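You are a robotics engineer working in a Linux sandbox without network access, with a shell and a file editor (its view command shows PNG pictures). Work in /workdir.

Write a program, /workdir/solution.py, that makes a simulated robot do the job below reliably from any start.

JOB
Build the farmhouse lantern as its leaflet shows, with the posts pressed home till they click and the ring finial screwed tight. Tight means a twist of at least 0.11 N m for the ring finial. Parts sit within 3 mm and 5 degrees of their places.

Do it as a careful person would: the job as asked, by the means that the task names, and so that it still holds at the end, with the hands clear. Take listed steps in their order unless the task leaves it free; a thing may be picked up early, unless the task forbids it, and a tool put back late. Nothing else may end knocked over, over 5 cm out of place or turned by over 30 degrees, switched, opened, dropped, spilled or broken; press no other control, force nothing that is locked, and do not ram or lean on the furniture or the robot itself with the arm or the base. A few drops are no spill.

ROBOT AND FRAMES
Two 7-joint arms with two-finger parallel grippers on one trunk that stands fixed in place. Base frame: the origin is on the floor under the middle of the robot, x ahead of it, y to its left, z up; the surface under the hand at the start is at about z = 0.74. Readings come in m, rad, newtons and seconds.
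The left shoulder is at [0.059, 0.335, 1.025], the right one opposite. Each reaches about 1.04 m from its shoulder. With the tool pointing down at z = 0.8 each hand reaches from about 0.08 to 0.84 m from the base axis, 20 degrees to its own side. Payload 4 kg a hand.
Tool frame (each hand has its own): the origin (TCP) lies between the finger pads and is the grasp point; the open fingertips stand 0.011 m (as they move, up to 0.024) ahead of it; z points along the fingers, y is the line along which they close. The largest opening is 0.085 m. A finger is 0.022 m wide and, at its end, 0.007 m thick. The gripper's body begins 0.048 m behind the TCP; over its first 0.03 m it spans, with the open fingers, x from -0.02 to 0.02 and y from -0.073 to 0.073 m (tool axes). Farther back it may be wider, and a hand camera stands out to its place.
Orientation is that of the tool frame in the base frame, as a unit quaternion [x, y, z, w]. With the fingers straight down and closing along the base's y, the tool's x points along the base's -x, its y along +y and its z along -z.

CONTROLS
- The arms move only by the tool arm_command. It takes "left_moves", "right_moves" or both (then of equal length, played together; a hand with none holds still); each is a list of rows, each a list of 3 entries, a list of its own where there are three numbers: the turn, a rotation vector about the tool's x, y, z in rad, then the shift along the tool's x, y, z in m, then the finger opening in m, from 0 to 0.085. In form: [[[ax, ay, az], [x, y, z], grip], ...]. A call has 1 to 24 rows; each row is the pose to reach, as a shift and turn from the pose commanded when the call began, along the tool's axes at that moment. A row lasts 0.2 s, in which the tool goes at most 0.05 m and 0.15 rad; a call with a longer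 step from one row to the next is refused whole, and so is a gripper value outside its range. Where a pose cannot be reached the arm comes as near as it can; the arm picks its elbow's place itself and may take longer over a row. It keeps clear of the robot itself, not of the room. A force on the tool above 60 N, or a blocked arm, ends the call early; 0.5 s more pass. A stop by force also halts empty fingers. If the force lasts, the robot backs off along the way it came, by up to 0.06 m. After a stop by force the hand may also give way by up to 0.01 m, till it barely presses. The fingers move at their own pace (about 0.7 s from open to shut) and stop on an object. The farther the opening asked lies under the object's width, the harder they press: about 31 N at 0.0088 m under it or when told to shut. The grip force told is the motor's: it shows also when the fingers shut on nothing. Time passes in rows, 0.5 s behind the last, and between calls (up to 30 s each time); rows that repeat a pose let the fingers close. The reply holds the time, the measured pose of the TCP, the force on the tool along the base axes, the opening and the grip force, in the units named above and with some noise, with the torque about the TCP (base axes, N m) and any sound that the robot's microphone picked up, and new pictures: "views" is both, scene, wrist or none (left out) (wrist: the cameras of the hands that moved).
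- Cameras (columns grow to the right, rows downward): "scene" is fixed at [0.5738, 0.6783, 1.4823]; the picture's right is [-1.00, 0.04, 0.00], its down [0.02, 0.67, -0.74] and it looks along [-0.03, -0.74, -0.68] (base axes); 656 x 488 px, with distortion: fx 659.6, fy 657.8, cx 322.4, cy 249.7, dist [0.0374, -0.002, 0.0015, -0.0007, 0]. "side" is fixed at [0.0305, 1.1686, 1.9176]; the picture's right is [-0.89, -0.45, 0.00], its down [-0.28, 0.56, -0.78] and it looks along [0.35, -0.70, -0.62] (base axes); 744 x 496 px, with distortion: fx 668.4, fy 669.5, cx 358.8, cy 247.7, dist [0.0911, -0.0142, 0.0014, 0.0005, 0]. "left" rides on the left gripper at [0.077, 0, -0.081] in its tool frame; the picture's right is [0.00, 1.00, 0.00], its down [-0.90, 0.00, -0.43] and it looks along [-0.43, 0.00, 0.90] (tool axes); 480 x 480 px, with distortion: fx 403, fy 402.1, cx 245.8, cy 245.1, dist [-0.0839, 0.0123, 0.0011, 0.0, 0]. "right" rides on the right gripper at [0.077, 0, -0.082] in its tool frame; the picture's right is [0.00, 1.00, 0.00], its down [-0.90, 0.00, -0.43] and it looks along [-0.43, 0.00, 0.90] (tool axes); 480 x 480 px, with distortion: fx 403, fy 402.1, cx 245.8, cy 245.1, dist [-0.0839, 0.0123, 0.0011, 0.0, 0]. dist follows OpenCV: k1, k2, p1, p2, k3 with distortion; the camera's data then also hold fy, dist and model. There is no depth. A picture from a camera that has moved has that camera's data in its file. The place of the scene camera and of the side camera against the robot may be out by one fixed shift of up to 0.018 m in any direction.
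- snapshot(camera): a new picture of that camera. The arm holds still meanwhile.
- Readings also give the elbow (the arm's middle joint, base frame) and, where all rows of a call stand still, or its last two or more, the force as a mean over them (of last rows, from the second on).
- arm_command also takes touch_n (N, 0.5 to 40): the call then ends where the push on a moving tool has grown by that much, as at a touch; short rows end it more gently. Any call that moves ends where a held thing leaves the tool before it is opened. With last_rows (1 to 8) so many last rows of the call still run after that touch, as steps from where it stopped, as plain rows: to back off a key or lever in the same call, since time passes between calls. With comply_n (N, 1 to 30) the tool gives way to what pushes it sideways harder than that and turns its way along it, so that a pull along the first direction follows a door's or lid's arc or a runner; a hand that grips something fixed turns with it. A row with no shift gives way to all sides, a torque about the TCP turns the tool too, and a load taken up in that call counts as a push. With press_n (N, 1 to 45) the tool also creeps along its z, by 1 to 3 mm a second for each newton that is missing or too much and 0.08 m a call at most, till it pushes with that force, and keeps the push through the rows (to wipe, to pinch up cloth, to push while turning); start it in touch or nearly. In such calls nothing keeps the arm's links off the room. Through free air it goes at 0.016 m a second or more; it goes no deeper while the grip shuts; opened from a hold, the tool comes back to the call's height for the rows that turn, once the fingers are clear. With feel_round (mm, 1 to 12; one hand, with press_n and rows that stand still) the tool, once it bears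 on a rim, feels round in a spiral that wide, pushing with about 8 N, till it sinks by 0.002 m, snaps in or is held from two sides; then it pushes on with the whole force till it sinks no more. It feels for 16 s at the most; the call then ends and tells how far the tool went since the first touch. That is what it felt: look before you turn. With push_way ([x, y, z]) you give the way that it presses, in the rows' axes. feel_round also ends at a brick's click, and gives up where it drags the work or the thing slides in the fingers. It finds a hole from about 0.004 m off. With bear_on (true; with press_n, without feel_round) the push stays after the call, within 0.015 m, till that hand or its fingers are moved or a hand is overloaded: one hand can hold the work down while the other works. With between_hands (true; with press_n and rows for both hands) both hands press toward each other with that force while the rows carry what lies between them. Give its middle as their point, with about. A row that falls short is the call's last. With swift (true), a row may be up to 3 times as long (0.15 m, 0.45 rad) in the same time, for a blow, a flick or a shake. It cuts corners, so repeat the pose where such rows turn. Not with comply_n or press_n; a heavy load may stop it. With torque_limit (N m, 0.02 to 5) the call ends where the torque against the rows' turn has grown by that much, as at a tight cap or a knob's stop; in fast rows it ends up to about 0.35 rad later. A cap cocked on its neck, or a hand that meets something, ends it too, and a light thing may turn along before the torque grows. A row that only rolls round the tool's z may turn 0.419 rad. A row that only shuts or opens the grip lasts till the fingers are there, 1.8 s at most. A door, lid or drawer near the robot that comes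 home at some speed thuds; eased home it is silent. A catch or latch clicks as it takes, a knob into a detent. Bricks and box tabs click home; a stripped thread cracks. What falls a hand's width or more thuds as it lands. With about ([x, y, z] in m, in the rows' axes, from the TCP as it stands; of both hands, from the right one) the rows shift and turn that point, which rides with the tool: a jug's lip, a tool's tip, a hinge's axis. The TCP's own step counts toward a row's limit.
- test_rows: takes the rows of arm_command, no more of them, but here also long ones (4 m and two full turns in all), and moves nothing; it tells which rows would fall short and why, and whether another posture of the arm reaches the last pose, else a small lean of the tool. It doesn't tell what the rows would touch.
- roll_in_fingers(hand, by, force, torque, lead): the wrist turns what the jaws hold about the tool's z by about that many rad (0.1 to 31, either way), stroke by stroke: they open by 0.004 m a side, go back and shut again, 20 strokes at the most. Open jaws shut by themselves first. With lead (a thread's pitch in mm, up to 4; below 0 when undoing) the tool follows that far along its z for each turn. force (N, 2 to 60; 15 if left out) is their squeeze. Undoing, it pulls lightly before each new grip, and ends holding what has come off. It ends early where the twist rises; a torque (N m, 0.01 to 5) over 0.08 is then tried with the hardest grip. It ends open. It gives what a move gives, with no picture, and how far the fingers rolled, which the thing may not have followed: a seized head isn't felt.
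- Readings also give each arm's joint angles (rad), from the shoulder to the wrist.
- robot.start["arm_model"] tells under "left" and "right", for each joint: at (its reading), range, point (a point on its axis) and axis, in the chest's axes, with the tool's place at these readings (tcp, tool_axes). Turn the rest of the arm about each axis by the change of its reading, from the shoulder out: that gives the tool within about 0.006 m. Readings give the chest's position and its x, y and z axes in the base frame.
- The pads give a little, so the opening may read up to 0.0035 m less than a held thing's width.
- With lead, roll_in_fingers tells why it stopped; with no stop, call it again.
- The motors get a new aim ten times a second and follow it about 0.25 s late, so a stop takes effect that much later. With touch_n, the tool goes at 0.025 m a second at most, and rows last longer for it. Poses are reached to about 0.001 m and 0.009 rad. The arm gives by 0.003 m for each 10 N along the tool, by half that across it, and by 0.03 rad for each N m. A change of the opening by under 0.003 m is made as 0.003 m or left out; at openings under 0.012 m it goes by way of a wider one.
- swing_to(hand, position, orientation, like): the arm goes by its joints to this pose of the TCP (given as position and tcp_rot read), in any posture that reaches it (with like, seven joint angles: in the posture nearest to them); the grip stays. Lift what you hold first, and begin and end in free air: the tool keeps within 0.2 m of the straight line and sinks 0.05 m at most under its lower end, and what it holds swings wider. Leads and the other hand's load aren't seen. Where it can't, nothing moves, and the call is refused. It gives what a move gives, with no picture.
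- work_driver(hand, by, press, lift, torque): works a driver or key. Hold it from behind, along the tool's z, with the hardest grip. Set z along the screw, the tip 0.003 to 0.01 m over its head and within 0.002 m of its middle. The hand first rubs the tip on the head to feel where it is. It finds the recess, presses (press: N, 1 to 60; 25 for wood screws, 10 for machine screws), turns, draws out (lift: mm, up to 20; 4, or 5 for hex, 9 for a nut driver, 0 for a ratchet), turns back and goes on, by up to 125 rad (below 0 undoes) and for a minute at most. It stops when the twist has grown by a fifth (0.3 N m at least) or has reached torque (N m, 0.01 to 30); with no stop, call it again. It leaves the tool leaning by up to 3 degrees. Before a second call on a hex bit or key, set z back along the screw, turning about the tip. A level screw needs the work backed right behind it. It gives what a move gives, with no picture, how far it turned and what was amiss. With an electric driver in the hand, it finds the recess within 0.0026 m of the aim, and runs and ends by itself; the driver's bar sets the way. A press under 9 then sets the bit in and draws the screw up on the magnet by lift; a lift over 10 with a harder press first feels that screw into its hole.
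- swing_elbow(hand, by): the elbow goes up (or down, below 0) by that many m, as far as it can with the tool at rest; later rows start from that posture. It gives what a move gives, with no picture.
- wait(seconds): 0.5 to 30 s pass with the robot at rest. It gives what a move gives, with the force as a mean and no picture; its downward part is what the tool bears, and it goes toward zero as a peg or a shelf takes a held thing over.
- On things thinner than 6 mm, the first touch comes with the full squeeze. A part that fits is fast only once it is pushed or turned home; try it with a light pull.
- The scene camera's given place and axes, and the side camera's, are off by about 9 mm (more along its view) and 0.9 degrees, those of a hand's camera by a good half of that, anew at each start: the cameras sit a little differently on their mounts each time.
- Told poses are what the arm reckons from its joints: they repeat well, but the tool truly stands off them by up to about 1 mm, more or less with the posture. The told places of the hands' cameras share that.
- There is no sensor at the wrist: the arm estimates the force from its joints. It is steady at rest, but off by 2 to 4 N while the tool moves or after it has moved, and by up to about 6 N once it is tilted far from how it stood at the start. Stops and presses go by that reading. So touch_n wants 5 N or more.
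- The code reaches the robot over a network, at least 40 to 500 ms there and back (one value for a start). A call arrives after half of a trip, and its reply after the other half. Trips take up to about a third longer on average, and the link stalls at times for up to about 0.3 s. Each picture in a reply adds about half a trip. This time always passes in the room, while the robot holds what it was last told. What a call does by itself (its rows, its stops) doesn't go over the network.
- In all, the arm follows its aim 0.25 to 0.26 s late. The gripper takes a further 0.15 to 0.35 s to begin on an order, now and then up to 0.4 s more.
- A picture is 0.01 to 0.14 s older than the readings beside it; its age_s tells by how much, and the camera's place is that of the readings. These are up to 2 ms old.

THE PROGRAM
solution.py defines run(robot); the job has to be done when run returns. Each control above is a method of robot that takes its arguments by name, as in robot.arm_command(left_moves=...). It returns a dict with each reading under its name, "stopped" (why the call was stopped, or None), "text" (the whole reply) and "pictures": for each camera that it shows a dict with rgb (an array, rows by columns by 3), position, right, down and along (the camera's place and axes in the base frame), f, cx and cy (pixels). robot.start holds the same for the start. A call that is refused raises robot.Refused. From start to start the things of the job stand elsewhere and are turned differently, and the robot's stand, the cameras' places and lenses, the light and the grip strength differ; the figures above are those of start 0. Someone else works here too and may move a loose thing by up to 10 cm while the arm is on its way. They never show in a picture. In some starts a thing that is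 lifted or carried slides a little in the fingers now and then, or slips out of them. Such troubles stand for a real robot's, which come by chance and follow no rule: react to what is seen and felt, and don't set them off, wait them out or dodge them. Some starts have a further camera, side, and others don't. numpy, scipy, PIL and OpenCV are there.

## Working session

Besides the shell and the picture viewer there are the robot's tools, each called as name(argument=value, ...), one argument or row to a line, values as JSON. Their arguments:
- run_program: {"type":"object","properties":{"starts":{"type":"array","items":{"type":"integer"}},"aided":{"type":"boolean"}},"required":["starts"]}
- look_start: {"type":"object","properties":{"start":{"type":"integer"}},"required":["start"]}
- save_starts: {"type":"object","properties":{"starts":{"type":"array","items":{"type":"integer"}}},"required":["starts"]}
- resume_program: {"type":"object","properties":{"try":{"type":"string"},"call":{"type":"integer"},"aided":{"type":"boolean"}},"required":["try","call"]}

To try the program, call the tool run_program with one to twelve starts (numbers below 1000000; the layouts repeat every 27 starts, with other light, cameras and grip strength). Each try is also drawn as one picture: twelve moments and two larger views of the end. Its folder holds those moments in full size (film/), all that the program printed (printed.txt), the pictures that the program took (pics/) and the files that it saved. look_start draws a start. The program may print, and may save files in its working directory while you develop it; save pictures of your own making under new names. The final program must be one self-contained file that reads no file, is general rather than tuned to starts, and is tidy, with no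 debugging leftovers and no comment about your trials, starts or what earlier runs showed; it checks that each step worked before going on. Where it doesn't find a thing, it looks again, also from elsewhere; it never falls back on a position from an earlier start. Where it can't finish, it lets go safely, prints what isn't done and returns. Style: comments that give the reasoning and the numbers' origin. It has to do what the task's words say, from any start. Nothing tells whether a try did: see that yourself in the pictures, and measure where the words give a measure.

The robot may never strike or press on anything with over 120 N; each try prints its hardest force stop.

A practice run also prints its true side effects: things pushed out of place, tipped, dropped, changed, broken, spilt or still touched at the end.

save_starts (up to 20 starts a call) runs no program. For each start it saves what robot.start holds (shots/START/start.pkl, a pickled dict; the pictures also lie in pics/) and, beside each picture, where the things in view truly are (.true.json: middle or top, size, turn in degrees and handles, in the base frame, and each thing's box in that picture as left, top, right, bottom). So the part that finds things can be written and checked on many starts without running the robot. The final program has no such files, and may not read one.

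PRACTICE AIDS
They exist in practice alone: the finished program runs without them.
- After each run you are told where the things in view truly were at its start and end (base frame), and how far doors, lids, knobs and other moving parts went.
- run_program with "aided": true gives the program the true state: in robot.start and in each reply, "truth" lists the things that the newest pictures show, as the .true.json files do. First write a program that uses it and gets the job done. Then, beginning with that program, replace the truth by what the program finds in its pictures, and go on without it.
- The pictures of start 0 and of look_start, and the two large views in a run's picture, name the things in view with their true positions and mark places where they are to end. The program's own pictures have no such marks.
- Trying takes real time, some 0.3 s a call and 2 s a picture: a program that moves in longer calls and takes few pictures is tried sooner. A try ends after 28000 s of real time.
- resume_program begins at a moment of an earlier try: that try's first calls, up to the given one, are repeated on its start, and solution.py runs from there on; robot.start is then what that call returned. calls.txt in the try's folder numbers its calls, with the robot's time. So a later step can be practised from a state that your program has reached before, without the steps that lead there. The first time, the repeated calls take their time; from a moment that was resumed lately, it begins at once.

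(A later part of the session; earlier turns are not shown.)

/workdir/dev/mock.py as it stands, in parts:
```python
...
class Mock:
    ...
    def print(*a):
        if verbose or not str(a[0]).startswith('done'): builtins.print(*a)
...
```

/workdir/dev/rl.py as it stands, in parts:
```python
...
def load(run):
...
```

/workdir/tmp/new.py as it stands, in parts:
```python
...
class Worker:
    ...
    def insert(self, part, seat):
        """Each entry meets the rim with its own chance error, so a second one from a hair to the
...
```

```bash
cd /workdir; cat src/j_job.py src/f_scene.py
```

```text
# ------------------------------------------------------------------------------------------
# The leaflet's steps
# ------------------------------------------------------------------------------------------

class Unfinished(Exception):
    """A step has failed too often."""


class Builder(Worker):
    TRIES = 8

    def __init__(self, robot):
        super().__init__(robot)
        self.seat = None          # the seat that is being filled
        self.hand = self.right    # the hand that set the last part in

    # -- trying again --

    def persist(self, what, step, *arguments, tries=TRIES):
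        """Do a step; after a mishap put things in order and try again."""
        for attempt in range(tries):
            try:
                if attempt:
                    self.recover(attempt)
                result = step(*arguments)
                print(f"done: {what}")
                return result
            except Mishap as mishap:
                print(f"{what}: {mishap}")
        raise Unfinished(what)

    def recover(self, attempt):
        """Find out how things stand now."""
        scene = self.scene
        for hand in self.hands:
            if hand.load and hand.opening < hand.load.width - 4.5 * MM:
                self.strike(hand.load)
        scene.wary = scene.base is None or bool(scene.missing())
        for hand in self.hands:
            self.get_clear(hand)
        if self.seat is None:
            return
        views = self.find_lantern()
        if self.seat.kind in scene.missing():
            part = Part(self.seat.kind, self.seat.T)
            scene.parts.append(part)
            if not self.gauge_free(part, self.seat, views):
                scene.parts.remove(part)
        self.search(scene.last_seen)
        for hand in self.hands:
            if hand.load and attempt % 3 == 0:
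                self.move_aside(hand.load)

    def leave_off(self):
        """Put down what is held, and take both hands out of the way."""
        for hand in self.hands:
            try:
                if hand.load:
                    self.move_aside(hand.load)
            except Mishap as mishap:
                print(f"putting down: {mishap}")
        for hand in self.hands:
            try:
                if hand.load:
                    hand.glide(raised(hand.T, -0.3), step=4 * MM, touch_n=TOUCH)
                    self.let_go(hand, hand.opening + 12 * MM)
                self.park(hand)
            except Mishap as mishap:
                print(f"parking: {mishap}")

    # -- parts that are set in --

    def candidates(self, seat):
        """The loose parts for a seat. One that lies on the base is in the way of the others."""
        parts = self.scene.loose(seat.kind)
        if not parts:
            raise Mishap(f"no {seat.kind.name} is to be seen")
        return [p for p in parts if np.abs(apply(inv(self.scene.base.T), p.middle)[:2]).max() < 68 * MM] or parts

    def fetch(self, seat):
        """Get a part into a hand, in a grip in which it can be set in."""
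        scene, kind = self.scene, seat.kind
        goal, straight = raised(seat.T, kind.early), kind.entry - kind.early + 3 * MM
        for _ in range(3):
            for hand in self.hands:
                plan = hand.load and held_plan(scene, hand, [goal], straight)
                if plan:
                    return plan
                if hand.load:
                    self.move_aside(hand.load)
            parts = self.candidates(seat)
            plan = best_plan(scene, self.hands, parts, kind.grasps, [goal], straight)
            if plan:
                self.approach(plan)
                self.watch(plan, seat, [plan.take.back, plan.take.up, plan.leave.up, plan.leave.back])
                self.take(plan)
                return plan
            plans = handover_plans(scene, self.hands, parts[0], goal, straight)
            if plans:
                self.hand_over(*plans, seat)
            else:
                self.move_aside(parts[0])
        raise Mishap(f"no hand can set the {kind.name} in")

    def bring(self, seat):
        """Fetch a part and set it into its seat, with the other hand looking on."""
        plan = self.fetch(seat)
        self.hand = plan.hand
        self.travel(plan.hand, plan.leave.up.tools[-1], plan.leave.up.joints)
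        if plan.take is None or np.abs(plan.hand.other.joints - plan.hand.other.parked).max() < 0.1:
            self.watch(plan, seat, [plan.leave.up, plan.leave.back])
        self.insert(plan.part, seat)
        return plan

    def install(self, seat):
        part = next((p for p in self.scene.loose(seat.kind) if seat.holds(p.T)), None)
        if part is None:
            plan = self.bring(seat)
            part = plan.part
            self.let_go(plan.hand, plan.leave.opening)
            if not self.gauge_free(part, seat, [plan.hand.look(), plan.hand.other.look()]):
                self.lose(part, f"the {part.kind.name} isn't at its seat")
            if not seat.holds(part.T):
                raise Mishap(f"the {part.kind.name} doesn't sit right")
        self.count_in(part, seat)
        return part

    def fit_part(self, what, kind, anchor, offset):
        self.seat = Seat(kind, anchor, offset)
        return self.persist(what, self.install, self.seat)

    def centre_wreath(self, wreath):
        """The wreath lands anywhere in its play, which is as wide as the job allows. If it lies
        far to one side, push it in with the side of the shut fingers."""
        base = self.scene.base
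        seat = Seat(WREATH, base, np.eye(4))
        for _ in range(3):
            off = (wreath.T - base.T)[:3, 3] * [1, 1, 0]
            if norm(off) < 1.6 * MM:
                return
            # The wreath's radius and half a finger's width, with the fingertips 3 mm over the base.
            there = base.T[:3, 3] + unit(off) * (45 + 11) * MM + (3 * MM + fingertip(0)) * Z
            away = unit(off) * (norm(off) + 4 * MM)
            turns = np.array([(side, skew) for side in (0, 180) for skew in (0, 10, -10)])
            tools = [tool_pose(there + away, heading(off) + (side + skew) * DEG, 0.0) for side, skew in turns]
            hand = self.reach_in(tools, np.abs(turns[:, 1]) / 10, 0.0, self.hand)
            start = hand.aim
            hand.glide(shift(-away) @ start, step=1 * MM, touch_n=TOUCH)
            hand.glide(start, step=4 * MM)
            self.get_clear(hand)
            hand.grip(WIDE_OPEN)
            self.gauge_free(wreath, seat, [hand.look(), hand.other.look()])
            self.count_in(wreath, seat)

    def press_home(self, post, clicks):
        """A post slides in the fingers before its catch takes, so push on its top with the
        fingertips, astride the dowel. The hand leans a little, so that a known edge of the
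        tips bears, and that edge goes over the post's axis; more lean makes the wrist give."""
        if self.line.clicks > clicks:
            return
        top, opening = apply(post.T, (POST_LENGTH + 4) * MM * Z), 12 * MM
        turns = np.array([(yaw, lean) for yaw in range(-90, 91, 15) for lean in (3, 6, 9, 12, 16)])
        tools = [tool_pose(top, yaw * DEG, lean * DEG) @ shift(9.5 * MM, 0, -fingertip(opening)) for yaw, lean in turns]
        hand = self.reach_in(tools, (turns[:, 1] / 6) ** 2, opening, self.hand)
        above = hand.aim
        touched = hand.glide(raised(above, -8 * MM), step=1 * MM, touch_n=TOUCH)
        for force in (26, 38):
            # The catch takes at about 16 N. The post has 2 mm to go; a hand that went further has slid off.
            if touched and self.line.clicks == clicks and hand.T[2, 3] > above[2, 3] - 9 * MM:
                hand.press(force, rows=8)
        hand.glide(raised(hand.T, 45 * MM), step=10 * MM)
        if self.line.clicks == clicks:
            raise Mishap("the post doesn't click")

    # -- the finial --

    def stand_finial_up(self):
        """It may lie so near the base that no hand could get at it once the sides are up. Standing
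        it up may take two moves."""
        for finial in 2 * [p for p in self.scene.parts if p.kind is FINIAL]:
            if finial.host or tilt_of(finial.T) > 10 * DEG:
                self.move_aside(finial)

    ROLL = 140 * DEG   # how far the wrist is rolled either way; its ends are at 175 degrees

    def start_thread(self, seat):
        """Set the finial on the stud and give it three quarters of a turn before letting go."""
        plan = self.bring(seat)
        hand, finial = plan.hand, plan.part
        hand.roll(-self.ROLL - hand.rolled, 12 * DEG)
        hand.press(6)
        hand.roll(2 * self.ROLL, 12 * DEG, press_n=6, torque_limit=0.35)
        self.align(finial, seat)
        if norm(seat.error(finial.T)[:2, 3]) > 1.5 * MM or self.height(finial, seat) > FINIAL.entry:
            raise Mishap("the finial has missed the stud")
        finial.pass_to(self.scene.base)
        hand.load = None
        return finial

    def regrip(self, finial, seat):
        """Let go of the ring, roll the wrist back, look where the ring stands, and take it again."""
        hand, grasp = self.hand, FINIAL.grasps[0]
        before = self.scene.base.T
        if apart(hand.T, finial.T @ grasp.T)[0] < 10 * MM:
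            hand.grip(60 * MM)   # the ring is 43 mm across
            hand.roll(self.ROLL - np.pi - hand.rolled, 18 * DEG)
        else:
            tools = [finial.T @ spin @ grasp.T for spin in FINIAL.spins]
            tools = [hand.eased(tool, tool[:3, 3], 4 * DEG) for tool in tools for hand in self.hands]
            hand = self.hand = self.reach_in(tools, np.zeros(len(tools)), 60 * MM, hand)
            self.park(hand.other)
        expected = Seat(FINIAL, seat.anchor, seat.offset @ upright(self.height(finial, seat) * Z, yaw_of(inv(seat.T) @ finial.T)))
        if not self.gauge_free(finial, expected, [hand.look(), hand.other.look()]) or tilt_of(finial.T) > 8 * DEG:
            self.lose(finial, "the finial has come off the stud")
        tool = upright(finial.T[:3, 3], yaw_of(finial.T)) @ grasp.T
        tool = min((tool, tool @ turn(Z * np.pi)), key=lambda T: apart(T, hand.T)[1])
        hand.glide(hand.eased(tool, tool[:3, 3], 4 * DEG), step=4 * MM, turn_step=0.14)
        hand.grip(0.0)
        if not 4 * MM < hand.opening < 10 * MM:
            raise Mishap("the fingers didn't shut on the ring")
        return abs(yaw_of(inv(before) @ self.scene.base.T))

    def screw_on(self, seat):
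        """Half a turn at a time. The lantern stands loose and would turn along at 0.2 N m, so the
        hand bears down with 25 N, which holds it to about 0.7 N m. The torque reading wanders by
        0.1 N m either way, so a stop at 0.35 N m means well over the 0.11 N m asked for; the
        thread bears 0.8 N m and more. Tight is a second such stop, with the foot on the disc."""
        finial = (self.scene.fitted(FINIAL) or [self.start_thread(seat)])[0]
        stops = 0
        for _ in range(20):
            self.regrip(finial, seat)
            hand = self.hand
            hand.press(25)
            start = hand.rolled
            angle, step = (24 * DEG, 2 * DEG) if stops else (min(np.pi, self.ROLL + 15 * DEG - start), 7.5 * DEG)
            stopped = hand.roll(angle, step, press_n=25, torque_limit=0.35)
            if not stopped:
                hand.press(4)
            turned = hand.rolled - start
            finial.local = finial.local @ upright(-turned / (2 * np.pi) * MM * Z, -turned)
            stops = stops + 1 if stopped else 0
            if stops == 2:
                break
        hand.grip(30 * MM)
        self.get_clear(hand)
        if stops < 2 or not self.gauge_free(finial, seat, [hand.look(), hand.other.look()]) or self.height(finial, seat) > 1.5 * MM:
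            raise Mishap("the finial isn't tight")

    def build(self):
        self.persist("finding the parts", self.survey)
        base = self.scene.base
        holder = self.fit_part("candle holder", HOLDER, base, shift(-12 * MM * Z))
        wreath = self.fit_part("wreath", WREATH, holder, shift(12 * MM * Z))
        self.persist("centring the wreath", self.centre_wreath, wreath)
        self.fit_part("candle", CANDLE, holder, shift(4 * MM * Z))
        try:
            self.persist("standing the finial up", self.stand_finial_up, tries=3)
        except Unfinished:
            print("The finial stays where it is for now.")
        # Far ones first, so that no hand has to reach over what stands already.
        for number, (x, y) in enumerate(CORNERS, 1):
            clicks = self.line.clicks
            post = self.fit_part(f"post {number}", POST, base, shift(x * MM, y * MM, 0))
            self.persist(f"pressing post {number} home", self.press_home, post, clicks)
        for number, side in enumerate((0, -90, 90, 180), 1):
            self.fit_part(f"panel {number}", PANEL, base, turn(side * DEG * Z) @ shift(PITCH * MM * X))
        frame = self.fit_part("top frame", FRAME, base, shift(POST_LENGTH * MM * Z))
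        roof = self.fit_part("roof", ROOF, frame, shift(4 * MM * Z))
        self.fit_part("disc", DISC, roof, shift(CHIMNEY_TOP * MM * Z))
        self.seat = Seat(FINIAL, roof, shift((CHIMNEY_TOP + 10) * MM * Z))
        self.persist("ring finial", self.screw_on, self.seat)


def run(robot):
    builder = Builder(robot)
    try:
        builder.build()
        print("The lantern is built.")
    except Unfinished as step:
        print(f"Not done: {step}, and the steps after it.")
    builder.leave_off()


# ------------------------------------------------------------------------------------------
# What is known of the table
# ------------------------------------------------------------------------------------------

class Part:
    """One part. Its pose is kept relative to its host: the hand that holds it, the base that it
    is fitted to, or nothing while it lies loose."""

    def __init__(self, kind, T):
        self.kind, self.host, self.local = kind, None, T
        self.width = 0.0

    @property
    def T(self):
        return self.local if self.host is None else self.host.T @ self.local

    @property
    def middle(self):
        return apply(self.T, self.kind.shape.middle)

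    def pass_to(self, host):
        self.local = self.T if host is None else inv(host.T) @ self.T
        self.host = host

    def body(self):
        return Body(self.kind.shape.solids, self.T)


def board_shape():
    """Origin: the middle of the top face. Its rear edge merges with the leaflet's foot."""
    s = Shape()
    s.solid(box(165, 420, -9, 0))
    s.edge((-165, -420, 0), (-165, 420, 0), Z, -X)
    for side in (1, -1):
        s.edge((-165, side * 420, 0), (165, side * 420, 0), Z, side * Y)
    return s


BOARD = board_shape()
# Round the board: the table, the leaflet on its stand behind it, and the wall to its right.
TABLE = [Solid(box(520, 900, -60, -9))]
LEAFLET = [Solid(box(100, 215, -9, -3, 268), box(15, 215, 250, 260, 353))]
WALL = [Solid(box(1000, 50, -100, 1500, 0, -660))]
TRUNK = [Solid(box(200, 450, 0, 900))]
UNSEEN = [Solid(box(330, 700, 0, 160))]   # as high as a post in its rack
# The racks hold posts and panels by their lowest 16 mm, and the disc lies on a block.
STANDS = {POST: [Solid(box(18, 18, -16, 0))], PANEL: [Solid(box(12, 55, 0, 15))], DISC: [Solid(box(14, 14, -8, 0))]}
LIFTED = {POST: 4 * MM, DISC: 8 * MM}
KIT = [(FRAME, 1), (ROOF, 1), (WREATH, 1), (CANDLE, 1), (PANEL, 4), (POST, 4), (HOLDER, 1), (DISC, 1), (FINIAL, 1)]


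def shaken(view, turn_sigma=0.08 * DEG, shift_sigma=0.6 * MM):
    """A view's chain with the error of the arm's told pose as an unknown."""
    return [view.chain[0], Unknown(np.eye(4), turn_sigma, shift_sigma)] + view.chain[1:]


class Scene:
    SURE = 0.55   # silhouettes of parts in place score 0.7 to 1, chance fits up to about 0.45
    CELL = 0.05

    def __init__(self, table_height):
        self.board = shift(0.6, 0, table_height + 9 * MM)
        self.base = None
        self.parts, self.stands = [], []
        self.wary, self.last_seen = True, None

    def loose(self, kind=None):
        return [p for p in self.parts if p.host is None and p is not self.base and kind in (None, p.kind)]

    def fitted(self, *kinds):
        return [p for p in self.parts if p.host is self.base and (p.kind in kinds or not kinds)]

    def missing(self):
        return [kind for kind, count in KIT if sum(p.kind is kind for p in self.parts) < count]

    def others(self, *but):
        return [p.body() for p in self.parts if p not in but]

    def obstacles(self, *but):
        """All that a hand has to keep off. While a part is missing it may be anywhere on the table."""
        return ([Body(p.kind.shape.solids, p.T, 2 * MM if p.host is None else 0) for p in self.parts if p not in but]
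                + [Body(TABLE + BOARD.solids, self.board), Body(LEAFLET, self.board, 8 * MM), Body(WALL, self.board, 20 * MM),
                   Body(TRUNK, np.eye(4))] + self.stands + [Body(UNSEEN, self.board)] * self.wary)

    def scans(self, views, kind, *but):
        known = self.others(*but) + ([Body(LEAFLET, self.board)] if self.base else [])
        return [Scan(view, kind.colour, known) for view in views]

    def resting(self, kind, T):
        """The pose, moved up or down to lie on the board or the table."""
        corners = apply(T, kind.shape.corners)
        on_board = (np.abs(apply(inv(self.board), corners)[:, :2]) < BOARD.corners.max(0)[:2]).all(1) | (self.base is None)
        lift = (self.board[2, 3] - np.where(on_board, 0, 9 * MM) - corners[:, 2]).max()
        return raised(T, lift + (LIFTED.get(kind, 0) if tilt_of(T) < 0.3 else 0))

    def guesses(self, kind, scans, rests, centre, radius):
        """Where the silhouettes of a kind fit the views best, over all places and turns."""
        shape, found = kind.shape, []
        steps = np.arange(-radius, radius + 1e-6, self.CELL)
        cells = [centre + [x, y, 0] for x in steps for y in steps if 0.25 < centre[0] + x < self.board[0, 3] + 0.35]
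        for rest in rests:
            lying = rest @ shift(-shape.middle)
            period = 2 * np.pi if tilt_of(rest) > 0.3 else 2 * np.pi / kind.turns if kind.turns else 1e-3
            # Turn in steps that move the outermost point by 5 mm.
            count = int(np.ceil(period * norm(apply(lying, shape.corners)[:, :2]).max() / (5 * MM)))
            for cell in cells:
                first = self.resting(kind, upright(cell) @ lying)
                for scan in scans:
                    if scan.promising(shape, first, 0.6 * self.CELL):
                        turned = [turn_about(cell, Z * period * k / count) @ first for k in range(count)]
                        found += sorted((scan.slide(shape, T, 0.6 * self.CELL) for T in turned), key=lambda f: -f[0])[:2]
        distinct = []
        for score, T in sorted(found, key=lambda f: -f[0]):
            if score > 0.25 and all(not self.alike(kind, T, other) for other in distinct):
                distinct.append(T)
        return distinct

    @staticmethod
    def alike(kind, A, B, distance=8 * MM, angle=20 * DEG):
        return norm(apply(A, kind.shape.middle) - apply(B, kind.shape.middle)) < distance and apart(kind.nearest(A, B), B)[1] < angle

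    def fitting(self, kind, T, views, others, spread, lean):
        """Fit a loose part's edges, starting from a guess. Returns its pose and the agreement."""
        middle = apply(T, kind.shape.middle)
        moved = Unknown(shift(middle), [lean, lean, 10 * DEG], [spread, spread, 0.7 * MM + lean * 0.02])
        chain = [moved, shift(-middle) @ T]
        sights = [Sight(view, kind.shape, backwards(shaken(view)) + chain, others) for view in views]
        sights = [sight for sight in sights if len(sight.samples) > 10]
        if not sights:
            return T, 0.0
        first = np.clip(max(1.2 * spread * s.view.focal[0] / norm(s.view.T[:3, 3] - middle) for s in sights), 4, 20)
        fit(sights, np.geomspace(first, 1.5, 8))
        return product(chain), agreement(sights, 1.5)

    def refine(self, kind, T, views, but=(), spread=5 * MM):
        """The best fit near a guess. Most parts lie flat, so a fit that is free to tilt has to be
        clearly better. Edges that run side by side can trap a fit, so a poor one starts anew."""
        others, middle = self.others(*but), apply(T, kind.shape.middle)
        best = self.fitting(kind, T, views, others, spread, spread * 1.2 * DEG / MM)
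        down = min((rest[2, :3] for rest in kind.rests), key=lambda up: angle_between(T[:3, :3] @ up, Z))
        flat = self.resting(kind, turn_about(middle, rotvec(swing(T[:3, :3] @ down, Z))) @ T)
        if apart(flat, T)[1] < 12 * DEG and abs(apply(flat, kind.shape.middle) - middle)[2] < 8 * MM:
            bonus, radius = 0.06, norm((apply(flat, kind.shape.corners) - middle)[:, :2]).max()
            steps = [shift(4 * MM * np.array(way)) for way in ((0, 0, 0), X, -X, Y, -Y)]
            steps += [turn_about(middle, Z * by * MM / radius) for by in (5, -5, 10)]
            for step in steps:
                again = self.fitting(kind, step @ flat, views, others, min(spread, 3 * MM), 0.2 * DEG)
                if again[1] + bonus > best[1]:
                    best, bonus = again, -0.02
                if best[1] > 0.85:
                    break
        return best

    def gone(self, part, view):
        """Whether a view shows plainly that a part is not where it was."""
        score, share = verdict(self.scans([view], part.kind, part), part.kind.shape, part.T)
        return share > 0.6 and score < 0.2 and self.fitting(part.kind, part.T, [view], self.others(part), 2 * MM, 2 * DEG)[1] < 0.35

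    def seek(self, kind, views, count=1, centre=None, radius=0.65, fallen=False, but=()):
        """The poses of up to so many parts of a kind that the views show and nothing accounts for."""
        rests = kind.rests if fallen or kind is FINIAL else kind.rests[:1]
        scans = self.scans(views, kind, *but)
        centre = self.board[:3, 3] if centre is None else centre
        judged = []
        for T in self.guesses(kind, scans, rests, centre, radius)[:2 * count + 3]:
            T, edges = self.refine(kind, self.resting(kind, T), views, but)
            score, _ = verdict(scans, kind.shape, T)
            if score > self.SURE and edges > 0.35:
                judged.append((score + edges, T))
        found = []
        for _, T in sorted(judged, key=lambda j: -j[0]):
            if all(Room([Body(kind.shape.solids, other)]).gap(kind.shape.solids, T, MM) > -MM for other in found):
                found.append(T)
        return found[:count]

    def take_stock(self, views, fallen=False):
        """Add the parts that are missing and that the views show. Large ones go first, so that
        their pixels are accounted for before the small ones are looked for."""
        for kind, count in KIT:
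            lacking = count - sum(p.kind is kind for p in self.parts)
            if lacking:
                self.parts += [Part(kind, T) for T in self.seek(kind, views, lacking, fallen=fallen)]

    def levelled(self, T):
        """A pose of the base, set flat on the board, with its x axis the one that points ahead."""
        return upright([*T[:2, 3], self.board[2, 3] + 24 * MM], wrap(yaw_of(T), np.pi / 2))

    def calibrate(self, views):
        """Fit the base and both cameras' mounts together. Each view alone would let a mount's
        error pass for a shift of the base; views from several sides tell the two apart."""
        base = Unknown(self.levelled(self.base.T), [0.05 * DEG, 0.05 * DEG, 3 * DEG], [10 * MM, 10 * MM, 3 * MM])
        mounts = {view.hand: Unknown(view.hand.mount, 0.6 * DEG, 6 * MM) for view in views}
        for view in views:
            view.chain[1] = mounts[view.hand]
        sights = [Sight(view, BASE.shape, backwards(shaken(view, 0.03 * DEG, 0.3 * MM)) + [base]) for view in views]
        fit(sights, (20, 16, 12, 8, 6, 4, 3, 2, 2, 1.5))
        for view in views:
            view.hand.mount = view.chain[1] = mounts[view.hand].T
        self.base.local = base.T
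        return agreement(sights)

    def find_board(self, views):
        """The base stands near the middle of the board, squared to it."""
        board = Unknown(upright(self.base.T[:3, 3] - 24 * MM * Z, wrap(yaw_of(self.base.T), np.pi / 2)) @ shift(20 * MM * X),
                        [1e-4, 1e-4, 3 * DEG], [20 * MM, 20 * MM, 1e-4])
        fit([Sight(view, BOARD, backwards(shaken(view)) + [board]) for view in views], (25, 18, 12, 8, 5, 3, 2))
        self.board = board.T

    def follow_lantern(self, views):
        """Fit the base anew, with all that is built on it. False if it isn't near where it was."""
        def attempt(step):
            base = Unknown(self.levelled(self.base.T) @ step, [0.05 * DEG, 0.05 * DEG, 5 * DEG], [10 * MM, 10 * MM, 1 * MM])
            chains = {self.base: [base], **{part: [base, part.local] for part in self.fitted()}}
            bodies = {part: Body(part.kind.shape.solids, product(chains.get(part, [part.T]))) for part in self.parts}
            eyes = [backwards(shaken(view)) for view in views]
            sights = [Sight(view, part.kind.shape, eye + chain, [body for p, body in bodies.items() if p is not part])
                      for part, chain in chains.items() if part.kind.colour == "white" for view, eye in zip(views, eyes)]
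            fit(sights, np.geomspace(12, 1.5, 8))
            return agreement(sights), base.T

        steps = [np.eye(4)] + [upright(12 * MM * level(k * np.pi / 3), yaw * DEG) for k in range(6) for yaw in (-7, 7)]
        for step in steps:
            score, T = attempt(step)
            if score > 0.7:
                self.base.local = T
                return True
        return False

    def bare_spots(self, view, count=3):
        """Places on the board with room round them, on which a picture shows nothing, not even a shadow's edge."""
        grid = apply(self.board, [(x, y, 0) for x in np.arange(-0.12, 0.121, 0.02) for y in np.arange(-0.38, 0.381, 0.02)])
        room = Room(self.others() + self.stands + [Body([Solid(box(110, 110, -24, 200))], self.base.T)]).distances(grid + 10 * MM * Z).min(1)
        light = cv2.GaussianBlur(np.log(view.image.mean(2) + 6), (0, 0), 1.0)
        edges = cv2.morphologyEx(light, cv2.MORPH_GRADIENT, np.ones((5, 5)))
        pixels = view.project(grid[:, None] + np.vstack([circle(r, 0, count=24) for r in (3, 8, 13, 18, 23)]) * MM)
        cost = sample(edges, pixels).max(1) / 0.03 + np.maximum(0.07 - room, 0) / 0.008 + np.maximum(grid[:, 0] - 0.6, 0) / 0.06
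        spots = []
        for k in np.argsort(cost):
            if room[k] > 0.03 and view.inside(pixels[k]).all() and all(norm(grid[k] - spot) > 0.05 for spot in spots):
                spots.append(grid[k])
        return spots[:count]
```

```bash
cd /workdir; cat src/b_view.py; cat dev/wrap.py dev/replay.py; ls; ls runs 2>/dev/null | tail -12
```

```text
# ------------------------------------------------------------------------------------------
# Pictures, and fitting shapes to their edges
# ------------------------------------------------------------------------------------------

class Unknown:
    """A pose to be estimated, with its prior spread about and along its own axes."""

    def __init__(self, T, turn_sigma, shift_sigma):
        self.T = self.prior = np.array(T, float)
        self.sigma = np.r_[np.broadcast_to(turn_sigma, 3), np.broadcast_to(shift_sigma, 3)]


class Inverse:
    """The inverse of an Unknown, as a link in a chain of poses."""

    def __init__(self, of):
        self.of = of

    @property
    def T(self):
        return inv(self.of.T)


def product(chain):
    T = np.eye(4)
    for link in chain:
        T = T @ (link if isinstance(link, np.ndarray) else link.T)
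    return T


def backwards(chain):
    return [inv(k) if isinstance(k, np.ndarray) else k.of if isinstance(k, Inverse) else Inverse(k) for k in chain[::-1]]


def slopes(chain, points, gains, unknowns):
    """How gains . (chain @ points) changes with small turns and shifts of the unknowns."""
    rows = np.zeros((len(points), 6 * len(unknowns)))
    for k, link in enumerate(chain):
        inverted = isinstance(link, Inverse)
        for column, unknown in enumerate(unknowns):
            if unknown is (link.of if inverted else link):
                cut = k if inverted else k + 1
                local = gains @ product(chain[:cut])[:3, :3]
                moved = np.c_[np.cross(apply(product(chain[cut:]), points), local), local]
                rows[:, 6 * column:6 * column + 6] += -moved if inverted else moved
    return rows


def sample(image, pixels):
    """Bilinear look-up for any array of pixel places."""
    flat = pixels.reshape(-1, 2).astype(np.float32)
    padded = np.pad(flat, ((0, -len(flat) % 1024), (0, 0))).reshape(-1, 1024, 2)
    values = cv2.remap(image, padded, None, cv2.INTER_LINEAR, borderMode=cv2.BORDER_REPLICATE)
    return values.reshape((-1,) + image.shape[2:])[:len(flat)].reshape(pixels.shape[:-1] + image.shape[2:])


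class View:
    """One picture. chain is the camera's pose as a product of known and unknown poses; screens
    are the bodies of the robot as they stood when it was taken."""

    def __init__(self, picture, chain, screens=()):
        self.picture, self.chain, self.screens = picture, list(chain), list(screens)
        self.focal = np.array([picture["f"], picture.get("fy", picture["f"])])
        self.centre = np.array([picture["cx"], picture["cy"]])
        self.dist = np.asarray(picture.get("dist", np.zeros(5)), float)
        self.size = np.array(picture["rgb"].shape[1::-1])

    @cached_property
    def image(self):
        return cv2.GaussianBlur(self.picture["rgb"].astype(np.float32), (0, 0), 0.6)

    @cached_property
    def colours(self):
        return colours(self.image)

    @property
    def T(self):
        return product(self.chain)

    def pixels(self, points):
        """Camera frame to pixels, by OpenCV's lens model. What is behind or far aside lands far out."""
        p = np.clip(points[..., :2] / np.maximum(points[..., 2:], 1e-3), -1.5, 1.5)
        x, y = p[..., 0], p[..., 1]
        k1, k2, p1, p2, k3 = self.dist
        r2 = x * x + y * y
        radial = 1 + r2 * (k1 + r2 * (k2 + r2 * k3))
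        bent = np.stack([x * radial + 2 * p1 * x * y + p2 * (r2 + 2 * x * x),
                         y * radial + p1 * (r2 + 2 * y * y) + 2 * p2 * x * y], -1)
        return bent * self.focal + self.centre

    def project(self, points):
        return self.pixels(apply(inv(self.T), points))

    def inside(self, pixels, border=3):
        return ((pixels > border) & (pixels < self.size - 1 - border)).all(-1)

    def on_plane(self, pixels, z):
        """The points at height z that these pixels look at."""
        K = np.array([[self.focal[0], 0, self.centre[0]], [0, self.focal[1], self.centre[1]], [0, 0, 1]])
        flat = cv2.undistortPoints(np.asarray(pixels, float).reshape(-1, 1, 2), K, self.dist)[:, 0]
        T = self.T
        rays = np.c_[flat, np.ones(len(flat))] @ T[:3, :3].T
        return T[:3, 3] + rays * ((z - T[2, 3]) / np.minimum(rays[:, 2], -1e-3))[:, None]

    def hidden(self, points, bodies):
        """Which of these points (base frame) lie behind the robot or one of the bodies."""
        eye = self.T[:3, 3]
        hidden = np.zeros(len(points), bool)
        for body in self.screens + list(bodies):
            back = inv(body.T)
            local, lens = apply(back, points), apply(back, eye)
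            for solid in body.solids:
                if solid.distance(lens) > 3 * MM:
                    hidden |= solid.hides(lens, local, 0.8 * MM)
        return hidden


class Sight:
    """One shape in one view. chain leads from the shape's frame to the camera's; others are
    the bodies that may stand in front of it."""

    FAINT = 2.5  # grey levels per pixel; the grain alone gives up to about 2

    def __init__(self, view, shape, chain, others=()):
        self.view, self.shape, self.chain, self.others = view, shape, chain, others
        self.grain = max(1.0, shape.leaves * view.focal[0] / max(product(chain)[2, 3], 0.05))   # pixels that count as one
        self.choose()

    @cached_property
    def image(self):
        if not self.shape.leaves:
            return self.view.image
        return cv2.GaussianBlur(40 * (1 - self.view.colours["green"]), (0, 0), 0.4 * self.grain)[..., None]

    def choose(self):
        """Keep the edge samples that can be seen from the camera."""
        M = product(self.chain)
        eye = inv(M)[:3, 3]
        s = self.shape.samples
        towards = unit(eye - s[:, :3])
        first, second = (s[:, 6:9] * towards).sum(1), (s[:, 9:12] * towards).sum(1)
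        # A crease beside a face that is seen nearly edge-on merges with that face's far edge.
        keep = ((first > 0) != (second > 0)) | ((s[:, 12] > 0) & (np.minimum(first, second) > 0.08))
        s = s[keep & (np.abs((s[:, 3:6] * towards).sum(1)) < 0.998)]
        s = s[self.view.inside(self.view.pixels(apply(M, s[:, :3])))]
        if len(s):
            for solid in self.shape.solids:
                s = s[~solid.hides(eye, s[:, :3], -0.25 * MM)]
            s = s[~self.view.hidden(apply(self.view.T @ M, s[:, :3]), self.others)]
        self.samples = s

    def lay_out(self):
        """Pixels of the samples, their outward normals in the picture, and how many pixels a
        sample moves along that normal for a step in the camera's frame."""
        M, s = product(self.chain), self.samples
        points = apply(M, s[:, :3])
        self.at = self.view.pixels(points)
        slope = np.stack([self.view.pixels(points + 1e-5 * axis) - self.at for axis in np.eye(3)], -1) / 1e-5
        along = np.einsum("nij,nj->ni", slope, s[:, 3:6] @ M[:3, :3].T)
        normal = unit(along[:, ::-1] * [1, -1])
        gain = np.einsum("ni,nij->nj", normal, slope)
        sign = np.where((gain * ((s[:, 6:9] + s[:, 9:12]) @ M[:3, :3].T)).sum(1) < 0, -1.0, 1.0)[:, None]
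        self.normal, self.gain = normal * sign * self.grain, gain * sign / self.grain
        # Samples closer than two pixels tell the same thing, so they share one vote.
        self.vote = np.minimum(norm(along) * self.shape.SPACING * MM / (2 * self.grain), 1.0)

    def measure(self, reach):
        """For each sample, how far along its normal the picture's edge lies, and how clear that is."""
        self.lay_out()
        steps = np.arange(-reach - 1.5, reach + 1.6, 0.5)
        line = self.at[:, None] + steps[:, None] * self.normal[:, None]
        beside = (self.normal[:, ::-1] * [1, -1])[:, None]
        profile = sum(sample(self.image, line + k * beside) for k in (-1, 0, 1)) / 3
        change = profile[:, 2:] - profile[:, :-2]
        strength = np.sqrt((change ** 2).mean(-1))
        strength[(self.samples[:, 13:] > 0) & (change.sum(-1) < 0)] = 0
        before, here, after = strength[:, :-2], strength[:, 1:-1], strength[:, 2:]
        peak = (here >= before) & (here > after) & (here > self.FAINT)
        offset = steps[2:-2] + 0.25 * (before - after) / np.minimum(before - 2 * here + after, -1e-6) * peak
        merit = peak * np.sqrt(here) * np.exp(-0.5 * (offset / (0.7 * reach)) ** 2)
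        best = np.arange(len(merit)), merit.argmax(1)
        self.offset = offset[best]
        self.clear = np.where(merit[best] > 0, np.clip(here[best] / 12, 0, 1), 0.0)

    def matched(self, within):
        """The votes of the samples that lie on an edge, and the votes of all that should show."""
        if not len(self.samples):
            return 0.0, 0.0
        self.measure(within + 1)
        return float(self.vote @ ((np.abs(self.offset) < within) & (self.clear > 0.25))), float(self.vote.sum())


def agreement(sights, within=1.2):
    """The share of the expected edges that the pictures show; a mere glimpse counts for little."""
    hits, total = np.sum([(0.0, 0.0)] + [sight.matched(within) for sight in sights], 0)
    return hits / (total + 8)


def unknowns_of(sights):
    links = [link.of if isinstance(link, Inverse) else link for sight in sights for link in sight.chain]
    return list({id(link): link for link in links if isinstance(link, Unknown)}.values())


def fit(sights, reaches=(8, 6, 4, 3, 2, 2, 1.5)):
    """Move the unknown poses till the shapes' edges lie on the pictures' edges: robust least
    squares, with the search narrowing from round to round. One edge is found to about 0.15 px,
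    but its samples all err alike; counting 1 px for each keeps the priors at their due weight."""
    unknowns = unknowns_of(sights)
    prior = np.concatenate([u.sigma for u in unknowns]) ** -2
    for number, reach in enumerate(reaches):
        if number in (2, 5):
            for sight in sights:
                sight.choose()
        seen = [sight for sight in sights if len(sight.samples)]
        if not seen:
            return
        for sight in seen:
            sight.measure(reach)
        J = np.vstack([slopes(sight.chain, sight.samples[:, :3], sight.gain, unknowns) for sight in seen])
        offsets = np.concatenate([sight.offset for sight in seen])
        weights = np.concatenate([sight.clear * sight.vote for sight in seen])
        away = np.concatenate([to_six(inv(u.prior) @ u.T) for u in unknowns])
        step = np.zeros(len(prior))
        for scale in (0.8, 0.5, 0.3, 0.25):
            robust = weights / (1 + ((offsets - J @ step) / (scale * reach)) ** 2) ** 2
            step = np.linalg.solve(J.T @ (J * robust[:, None]) + np.diag(prior), J.T @ (robust * offsets) - prior * away)
        for k, u in enumerate(unknowns):
            u.T = u.T @ from_six(step[6 * k:6 * k + 6])


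def doubt(sights, chain, points):
    """How well these sights can tell points at the end of chain (worst sigma; z counts by half)."""
    unknowns = unknowns_of(sights)
    H = np.diag(np.concatenate([u.sigma for u in unknowns]) ** -2)
    for sight in sights:
        if len(sight.samples):
            sight.lay_out()
            J = slopes(sight.chain, sight.samples[:, :3], sight.gain, unknowns)
            H += J.T @ (J * sight.vote[:, None])
    J = slopes(chain, np.repeat(points, 3, 0), np.tile([X, Y, Z / 2], (len(points), 1)), unknowns)
    return float(np.sqrt(np.diag(J @ np.linalg.solve(H, J.T)).max()))


# ---- development wrapper: records replies, logs inner results ----
import pickle as _pk, time as _tm, traceback as _tb, builtins as _bi
np.set_printoptions(precision=2, suppress=True, linewidth=200)
_LOG = []; _STATE = {'t': 0, 'n': 0, 'truth': {}, 'pic': 0}
def _six(T): s = to_six(T); return np.r_[s[:3] / DEG, s[3:] / MM]
_LINES = []
def print(*a):
    line = ' '.join([f"[{_STATE['n']} {_STATE['t']:.0f}s]"] + [str(x) for x in a]); _LINES.append(line)
    if _STATE.get('echo'): _bi.print(line)
_TRUE = {'base':'lantern base','candle holder':'candle holder','wreath':'boxwood candle ring','candle':'pillar candle','post':'corner post','panel':'cross panel','top frame':'top frame','roof':'lantern roof','disc':'roof disc','ring finial':'ring finial'}
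def _vs(kind, T):
    L = _STATE['truth'].get(_TRUE[kind.name])
    if not L: return ''
    c = apply(T, kind.shape.middle); t = min(L, key=lambda t: norm(np.array(t['centre']) - c))
    return f"vs truth {np.round((c - t['centre']) * 1000, 1)} tilt {tilt_of(T) / DEG:.1f}/{t['tilt']}"
class _Rec:
    def __init__(s, robot):
        s._r = robot; s.start = robot.start; s.Refused = robot.Refused; s._keep('start', {}, robot.start)
    def _keep(s, name, kw, r):
        _STATE['t'] = r.get('t', _STATE['t'])
        if 'truth' in r:
            t = r['truth']; t = t['things'] if isinstance(t, dict) else t; seen = {}
            for k in t: seen.setdefault(k['name'], []).append(k)
            _STATE['truth'] = seen
        c = dict(r)
        c['pictures'] = {n: {**p, 'rgb': None} for n, p in (r.get('pictures') or {}).items()}
        _LOG.append((name, kw, c))
    def __getattr__(s, name):
        def f(**kw):
            _STATE['n'] += 1
            try: r = getattr(s._r, name)(**kw)
            except s.Refused as e:
                _LOG.append((name, kw, str(e))); raise
            s._keep(name, kw, r)
            odd = [l for l in r['text'].split('\n') if l.startswith('heard') or 'reach' in l]
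            if r.get('stopped') or odd:
                h = kw.get('hand') or ('left' if 'left_moves' in kw else 'right')
                print('    ', name, h, (r.get('stopped') or '')[:50], odd or '', 'F', r.get(h + '_force'))
            return r
        return f
def _after(cls, name, say):
    old = getattr(cls, name)
    def new(self, *a, **k):
        t = _tm.process_time(); r = old(self, *a, **k); m = say(self, r, _tm.process_time() - t, *a, **k)
        if m: print('    ', name, m)
        return r
    setattr(cls, name, new)
def _desc(T): return f"lean {angle_between(T[:3,2],-Z)/DEG:.0f} cam {heading(T[:3,0])/DEG:.0f} at {T[:3,3]}"
_after(Scene, 'calibrate', lambda s, r, t, v: f"{r:.2f} {_vs(BASE, s.base.T)} yaw {yaw_of(s.base.T)/DEG:.2f}")
_after(Scene, 'seek', lambda s, r, t, kind, *a, **k: f"{kind.name} {len(r)} {t:.1f}s " + '; '.join(_vs(kind, T) for T in r))
_after(Scene, 'refine', lambda s, r, t, kind, T, v, but=(), spread=None: spread and f"{kind.name} edges {r[1]:.2f} colour {np.round(verdict(s.scans(v, kind, *but), kind.shape, r[0]), 2)} moved {_six(inv(T) @ r[0])} {_vs(kind, r[0])}")
_after(Gauge, 'measure', lambda s, r, t, v, re: f"{s.part.kind.name} agree {s.agreement:.2f} lantern {s.lantern:.2f} own {_six(s.chains[s.part][-2 if s.part.host else -1].T)} base {_six(inv(s.scene.base.T) @ s.base.T)} {t:.1f}s")
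def _feet(p, seat):
    G = p.kind.nearest(seat.T, p.T); d = (apply(p.T, p.kind.feet) - apply(G, p.kind.feet)) * 1000
    return f"feet {d[np.argmax(norm(d[:, :2]))]} turn {rotvec(inv(G) @ p.T) / DEG}"
_after(Worker, 'align', lambda s, r, t, p, seat, **k: _feet(p, seat) + ' ' + _vs(p.kind, p.T))
_after(Worker, 'sink', lambda s, r, t, p, seat, a: f"{r} " + _feet(p, seat))
_after(Gauge, 'slides', lambda s, r, t, v: r and f"{_six(r[0] @ inv(s.part.local))} {t:.1f}s")
_after(Worker, 'viewpoint', lambda s, r, t, plan, *a: f"{plan.hand.other.name} {_desc(r[0]) if r else None} {t:.1f}s")
_after(Worker, 'approach', lambda s, r, t, plan: f"{plan.hand.name} take {_desc(plan.take.back.tools[0])} | leave {_desc(plan.leave.T @ plan.grasp.T)}")
_after(Worker, 'take', lambda s, r, t, plan: f"width {plan.part.width * 1000:.1f} in hand {_six(plan.part.local @ plan.grasp.T)}")
_after(Hand, 'swing_to', lambda s, r, t, T, q: (np.abs(s.joints - q).max() > 0.25 or apart(s.T, T)[0] > 0.003) and f"{s.name} posture off {s.joints - q} pose {_six(inv(T) @ s.T)}")
_after(Worker, 'gauge_free', lambda s, r, t, p, seat, v: f"{p.kind.name} {r} error {_six(seat.error(p.T))} {_vs(p.kind, p.T)}")
_after(Worker, 'reach_in', lambda s, r, t, *a: f"{r.name} {_desc(r.T)}")
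_after(Worker, 'move_aside', lambda s, r, t, p: f"{p.kind.name} to {p.T[:3, 3]} {_vs(p.kind, p.T)}")
_after(Scene, 'follow_lantern', lambda s, r, t, v: f"{r} {_vs(BASE, s.base.T)} {t:.1f}s")
_after(Hand, 'roll', lambda s, r, t, a, step, **k: f"{a / DEG:.0f} {k or ''} -> {r} at {s.rolled / DEG:.0f} z {s.T[2, 3] * 1000:.1f} F {s.reading('force')} M {s.reading('moment')} open {s.opening * 1000:.1f}")
_after(Hand, 'press', lambda s, r, t, f, **k: f"{f} at {s.T[:3, 3] * 1000} F {s.reading('force')} M {s.reading('moment')}")
_run = run
def run(robot):
    try: _run(_Rec(robot))
    except Exception: _LINES.append(_tb.format_exc()); _bi.print(_tb.format_exc()[-200:])
    finally:
        if not _STATE.get('offline'):
            _pk.dump(_LOG, open('log.pkl', 'wb')); open('log.txt', 'w').write('\n'.join(_LINES) + '\n')
            _bi.print('mishaps', sum('     ' not in l and 'done:' not in l for l in _LINES), '|', _LINES[-1][:100])
"""replay(run, upto): runs that try's own code on its logged replies; returns its globals and the builder."""
import sys,os,pickle,numpy as np
sys.path.insert(0,'/workdir/dev')
from rl import load
class Done(BaseException): pass
class Tape:
    class Refused(Exception): pass
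    def __init__(s,L,upto): s.L=L;s.i=0;s.upto=upto;s.start=L[0][2]
    def __getattr__(s,name):
        def f(**kw):
            s.i+=1
            if s.i>s.upto or s.i>=len(s.L): raise Done()
            n,k,r=s.L[s.i]
            if n!=name: print('DIVERGED at',s.i,n,name);raise Done()
            if isinstance(r,str): raise s.Refused(r)
            return r
        return f
def replay(run,upto=10**9,code=None,echo=False):
    G={};src=code or f'/workdir/runs/{run}/solution.py'
    exec(compile(open(src).read(),src,'exec'),G)
    G['_STATE'].update(offline=True,echo=echo);made=[]
    old=G['Worker'].__init__
    def init(s,r): made.append(s);old(s,r)
    G['Worker'].__init__=init
    try: G['run'](Tape(load(run),upto))
    except Done: pass
    return {k:v for k,v in G.items() if k not in('print','__builtins__')},made[0]
build.sh
dev
old
pics
runs
shots
solution.py
src
start0
tmp
020_start0
020_start104
020_start105
020_start21
021_start109
021_start111
021_start115
021_start116
021_start120
021_start124
021_start126
021_start133
```

```bash
cd /workdir; cat > dev/ref.py <<'E'
import sys,numpy as np
sys.path.insert(0,'dev')
from rl import load
np.set_printoptions(precision=2,suppress=True,linewidth=200)
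import glob,os
for run in sys.argv[1:]:
    import pickle
    L=pickle.load(open(glob.glob(f'runs/{run}/**/log.pkl',recursive=True)[0],'rb'))
    last=L[0][2];seen=set();n=0
    for i,(name,kw,r) in enumerate(L):
        if name=='swing_to': n+=1
        if isinstance(r,str):
            key=tuple(np.round(kw.get('like',[0]),1))
            if key in seen: continue
            seen.add(key)
            h=kw.get('hand');o='left' if h=='right' else 'right'
            print(run,i,name,h,r[:400])
            if h: print('  from',np.array(last[h+'_joint angles']),np.array(last[h+'_position']),'\n  to  ',np.array(kw['like']),np.array(kw['position']),'\n  other',np.array(last[o+'_joint angles']),np.array(last[o+'_position']))
        elif 'left_position' in r: last=r
    print(run,'swings',n)
E
python3 dev/ref.py 021_start115 021_start116 021_start120 021_start124 021_start109 021_start111 021_start126 021_start133; cat dev/mock.py
```

```text
021_start115 282 swing_to left it found no way there; nothing moved
  from [-0.25 -0.13  0.01  1.82  0.    1.28  0.  ] [0.36 0.41 1.1 ] 
  to   [-0.25 -0.63  0.01  2.42  0.    1.28  0.  ] [0.14 0.35 0.99] 
  other [ 0.74  0.88 -0.03  0.79 -0.07  1.38  0.81] [0.52 0.15 0.95]
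021_start115 swings 138
021_start116 412 swing_to left it found no way there; nothing moved
  from [-0.24  0.61  0.01  1.93  0.01  0.72  0.09] [0.43 0.43 0.8 ] 
  to   [ 0.04 -0.03  0.01  2.29  0.42  0.01  0.35] [0.53 0.32 1.04] 
  other [-0.26 -0.13  0.    1.82  0.    1.28  0.01] [ 0.36 -0.41  1.1 ]
021_start116 422 swing_to left it found no way there; nothing moved
  from [-0.24  0.61  0.01  1.93  0.01  0.72  0.09] [0.43 0.43 0.8 ] 
  to   [ 0.11  0.36  0.2   1.84  1.39 -0.34  0.18] [0.72 0.28 1.07] 
  other [-0.24 -0.14  0.02  1.83  0.    1.27 -0.  ] [ 0.36 -0.41  1.1 ]
021_start116 swings 111
021_start120 127 swing_to left it found no way there; nothing moved
  from [ 0.63  0.82 -0.14  0.62  0.16  1.47  0.14] [ 0.61 -0.09  1.05] 
  to   [ 0.64  0.77  0.2   0.75  1.41  0.03 -0.03] [ 0.84 -0.14  1.36] 
  other [-0.26 -0.13  0.01  1.82  0.    1.28  0.  ] [ 0.36 -0.41  1.1 ]
021_start120 139 swing_to left it found no way there; nothing moved
  from [-0.25 -0.13  0.02  1.82  0.    1.28  0.01] [0.36 0.41 1.1 ] 
  to   [ 0.06  0.07  0.19  1.66  1.37 -0.03  0.13] [0.7  0.4  1.35] 
  other [-0.2  -0.13  0.05  1.82  0.01  1.28 -0.01] [ 0.36 -0.41  1.1 ]
021_start120 163 swing_to left it found no way there; nothing moved
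  from [-0.25 -0.13  0.02  1.82  0.    1.28  0.01] [0.36 0.41 1.1 ] 
  to   [ 0.02  0.39 -0.22  1.15 -1.31 -0.06 -0.21] [0.83 0.21 1.45] 
  other [-0.24 -0.14  0.02  1.82  0.    1.28 -0.  ] [ 0.36 -0.41  1.1 ]
021_start120 swings 105
021_start124 281 swing_to left it found no way there; nothing moved
  from [-0.26 -0.13  0.01  1.82 -0.    1.28  0.01] [0.36 0.41 1.1 ] 
  to   [ 0.14  0.98  0.    0.42 -0.69  1.62 -1.79] [0.71 0.04 1.08] 
  other [ 0.21  0.6  -0.05  2.29  0.49 -1.07 -0.1 ] [ 0.6  -0.06  0.99]
021_start124 327 swing_to right it found no way there; nothing moved
  from [ 1.14  0.83  0.03  0.84  0.85  1.56 -1.69] [0.53 0.11 1.08] 
  to   [-0.26 -0.13  0.    1.82  0.    1.28 -0.  ] [ 0.36 -0.41  1.1 ] 
  other [-0.26 -0.13  0.01  1.82 -0.    1.28  0.01] [0.36 0.41 1.1 ]
021_start124 swings 86
021_start109 swings 135
021_start111 swings 153
021_start126 swings 180
021_start133 swings 115
exec(open('/workdir/dev/lay.py').read())
import copy,traceback
class Mock:
    """Kinematics only."""
    class Refused(Exception): pass
    def __init__(s):
        s.start=START;s.state={k:v for k,v in START.items() if k!='pictures'};s.t=0;s.swings=0;s.width={}
    def bind(s,W): s.W=W;s.H={h.name:h for h in W.hands};s.cmd={n:h.T for n,h in s.H.items()}
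    def put(s,n,T,q):
        s.cmd[n]=T;s.state=dict(s.state);s.state.update({n+'_position':T[:3,3].copy(),n+'_tcp_rot':Rotation.from_matrix(T[:3,:3]).as_quat(),n+'_joint angles':q,'text':'','stopped':None})
    def swing_to(s,hand,position,orientation,like):
        s.t+=2+2*np.abs(np.array(like)-s.H[hand].joints).max();s.swings+=1
        s.put(hand,pose(Rotation.from_quat(orientation).as_matrix(),position),np.array(like));return s.state
    def arm_command(s,**kw):
        n='left' if 'left_moves' in kw else 'right';rows=kw[n+'_moves'];h=s.H[n];q=h.joints;T0=T=s.cmd[n];s.t+=0.6+0.2*len(rows)
        for r,p,g in rows:
            N=T0@from_six(np.r_[r,p]);d,a=apart(T,N);T=N
            if d>0.05 or a>(0.419 if norm(np.array(r)[:2])<1e-3 else 0.15): print('   ROW TOO LONG',d,a,[f.name for f in traceback.extract_stack()[-5:-1]])
            f=h.following(T,q)
            if f is None: s.short=getattr(s,'short',0)+1;s.where=[f.name for f in traceback.extract_stack()[-5:-1]]
            else: q=f
        s.put(n,T,q);s.state[n+'_opening']=max(g,s.width.get(n,0))
        if 'press_n' in kw: s.state['text']='heard: snap'
        if 'touch_n' in kw and any(f.name=='press_home' for f in traceback.extract_stack()[-5:-4]): s.state['stopped']='asked'
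        if 'torque_limit' in kw:
            s.strokes=getattr(s,'strokes',0)+1
            if s.strokes>12: s.state['stopped']='asked'
        return s.state
def mocked(k):
    M=Mock();W=Builder(M);M.bind(W);W.scene=world(k);W.survey=lambda:None;W.M=M
    W.check_on=lambda part,view:None
    old_close=W.close_on
    def close_on(plan,look):
        M.width[plan.hand.name]=plan.grasp.width;old_close(plan,lambda:None)
    W.close_on=close_on
    W.align=lambda *a,**k:None
    for h in W.hands:
        h.look=lambda:None
        h.swing_to(h.forward(h.parked)[1][0],h.parked)
    def sink(part,seat,aside):
        W.lower(part,seat,W.height(part,seat),part.kind.early,5*MM);return True
    old_let=W.let_go
    def let_go(hand,o): M.width.pop(hand.name,0);old_let(hand,o)
    def gauge_free(part,seat,views):
        T=part.kind.nearest(seat.T,part.T);part.local=inv(part.host.T)@T if part.host else T;return True
    def bare(view,count=3):
        class V:
            image=np.ones((480,480,3),np.float32)
            project=staticmethod(lambda p:np.full(p.shape[:-1]+(2,),100.)+500*(p[...,1:2]>W.scene.board[1,3]+0.03))
            inside=staticmethod(lambda p:(p<480).all(-1))
        return Scene.bare_spots(W.scene,V)
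    W.scene.bare_spots=bare
    W.sink=sink;W.gauge_free=gauge_free;W.let_go=let_go;W.search=lambda *a:None
    W.persist=lambda what,step,*a,tries=1:Builder.persist(W,what,step,*a,tries=1)
    return W
if __name__=='__main__':
    import builtins
    verbose=len(sys.argv)>2
    def print(*a):
        if verbose or not str(a[0]).startswith('done'): builtins.print(*a)
    D=[];_d=Gauge.doubt
    def dd(s,v): D.append(_d(s,v));return D[-1]
    Gauge.doubt=dd
    for k in eval(sys.argv[1]):
        W=mocked(k);t=time.time();old=W.viewpoint
        def vp(plan,seat,ways):
            t=time.time();r=old(plan,seat,ways)
            if verbose or r is None and len(ways)<4: print('   view',seat.kind.name,plan.hand.name,desc(plan.leave.back.tools[0]),'|',r and desc(r[0]),r and np.round(apply(r[0]@plan.hand.other.mount,[0,0,0])-seat.T[:3,3],2),round(time.time()-t,1),'doubts',np.round(np.percentile(D or [0],[0,50,100])*1000,2),len(D));D.clear()
            return r
        W.viewpoint=vp
        try: W.build()
        except Unfinished as e: print('UNFINISHED',e)
        print('layout',k,'t',round(W.M.t),'swings',W.M.swings,'short rows',getattr(W.M,'short',0),getattr(W.M,'where',''),'cpu',round(time.time()-t))
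```

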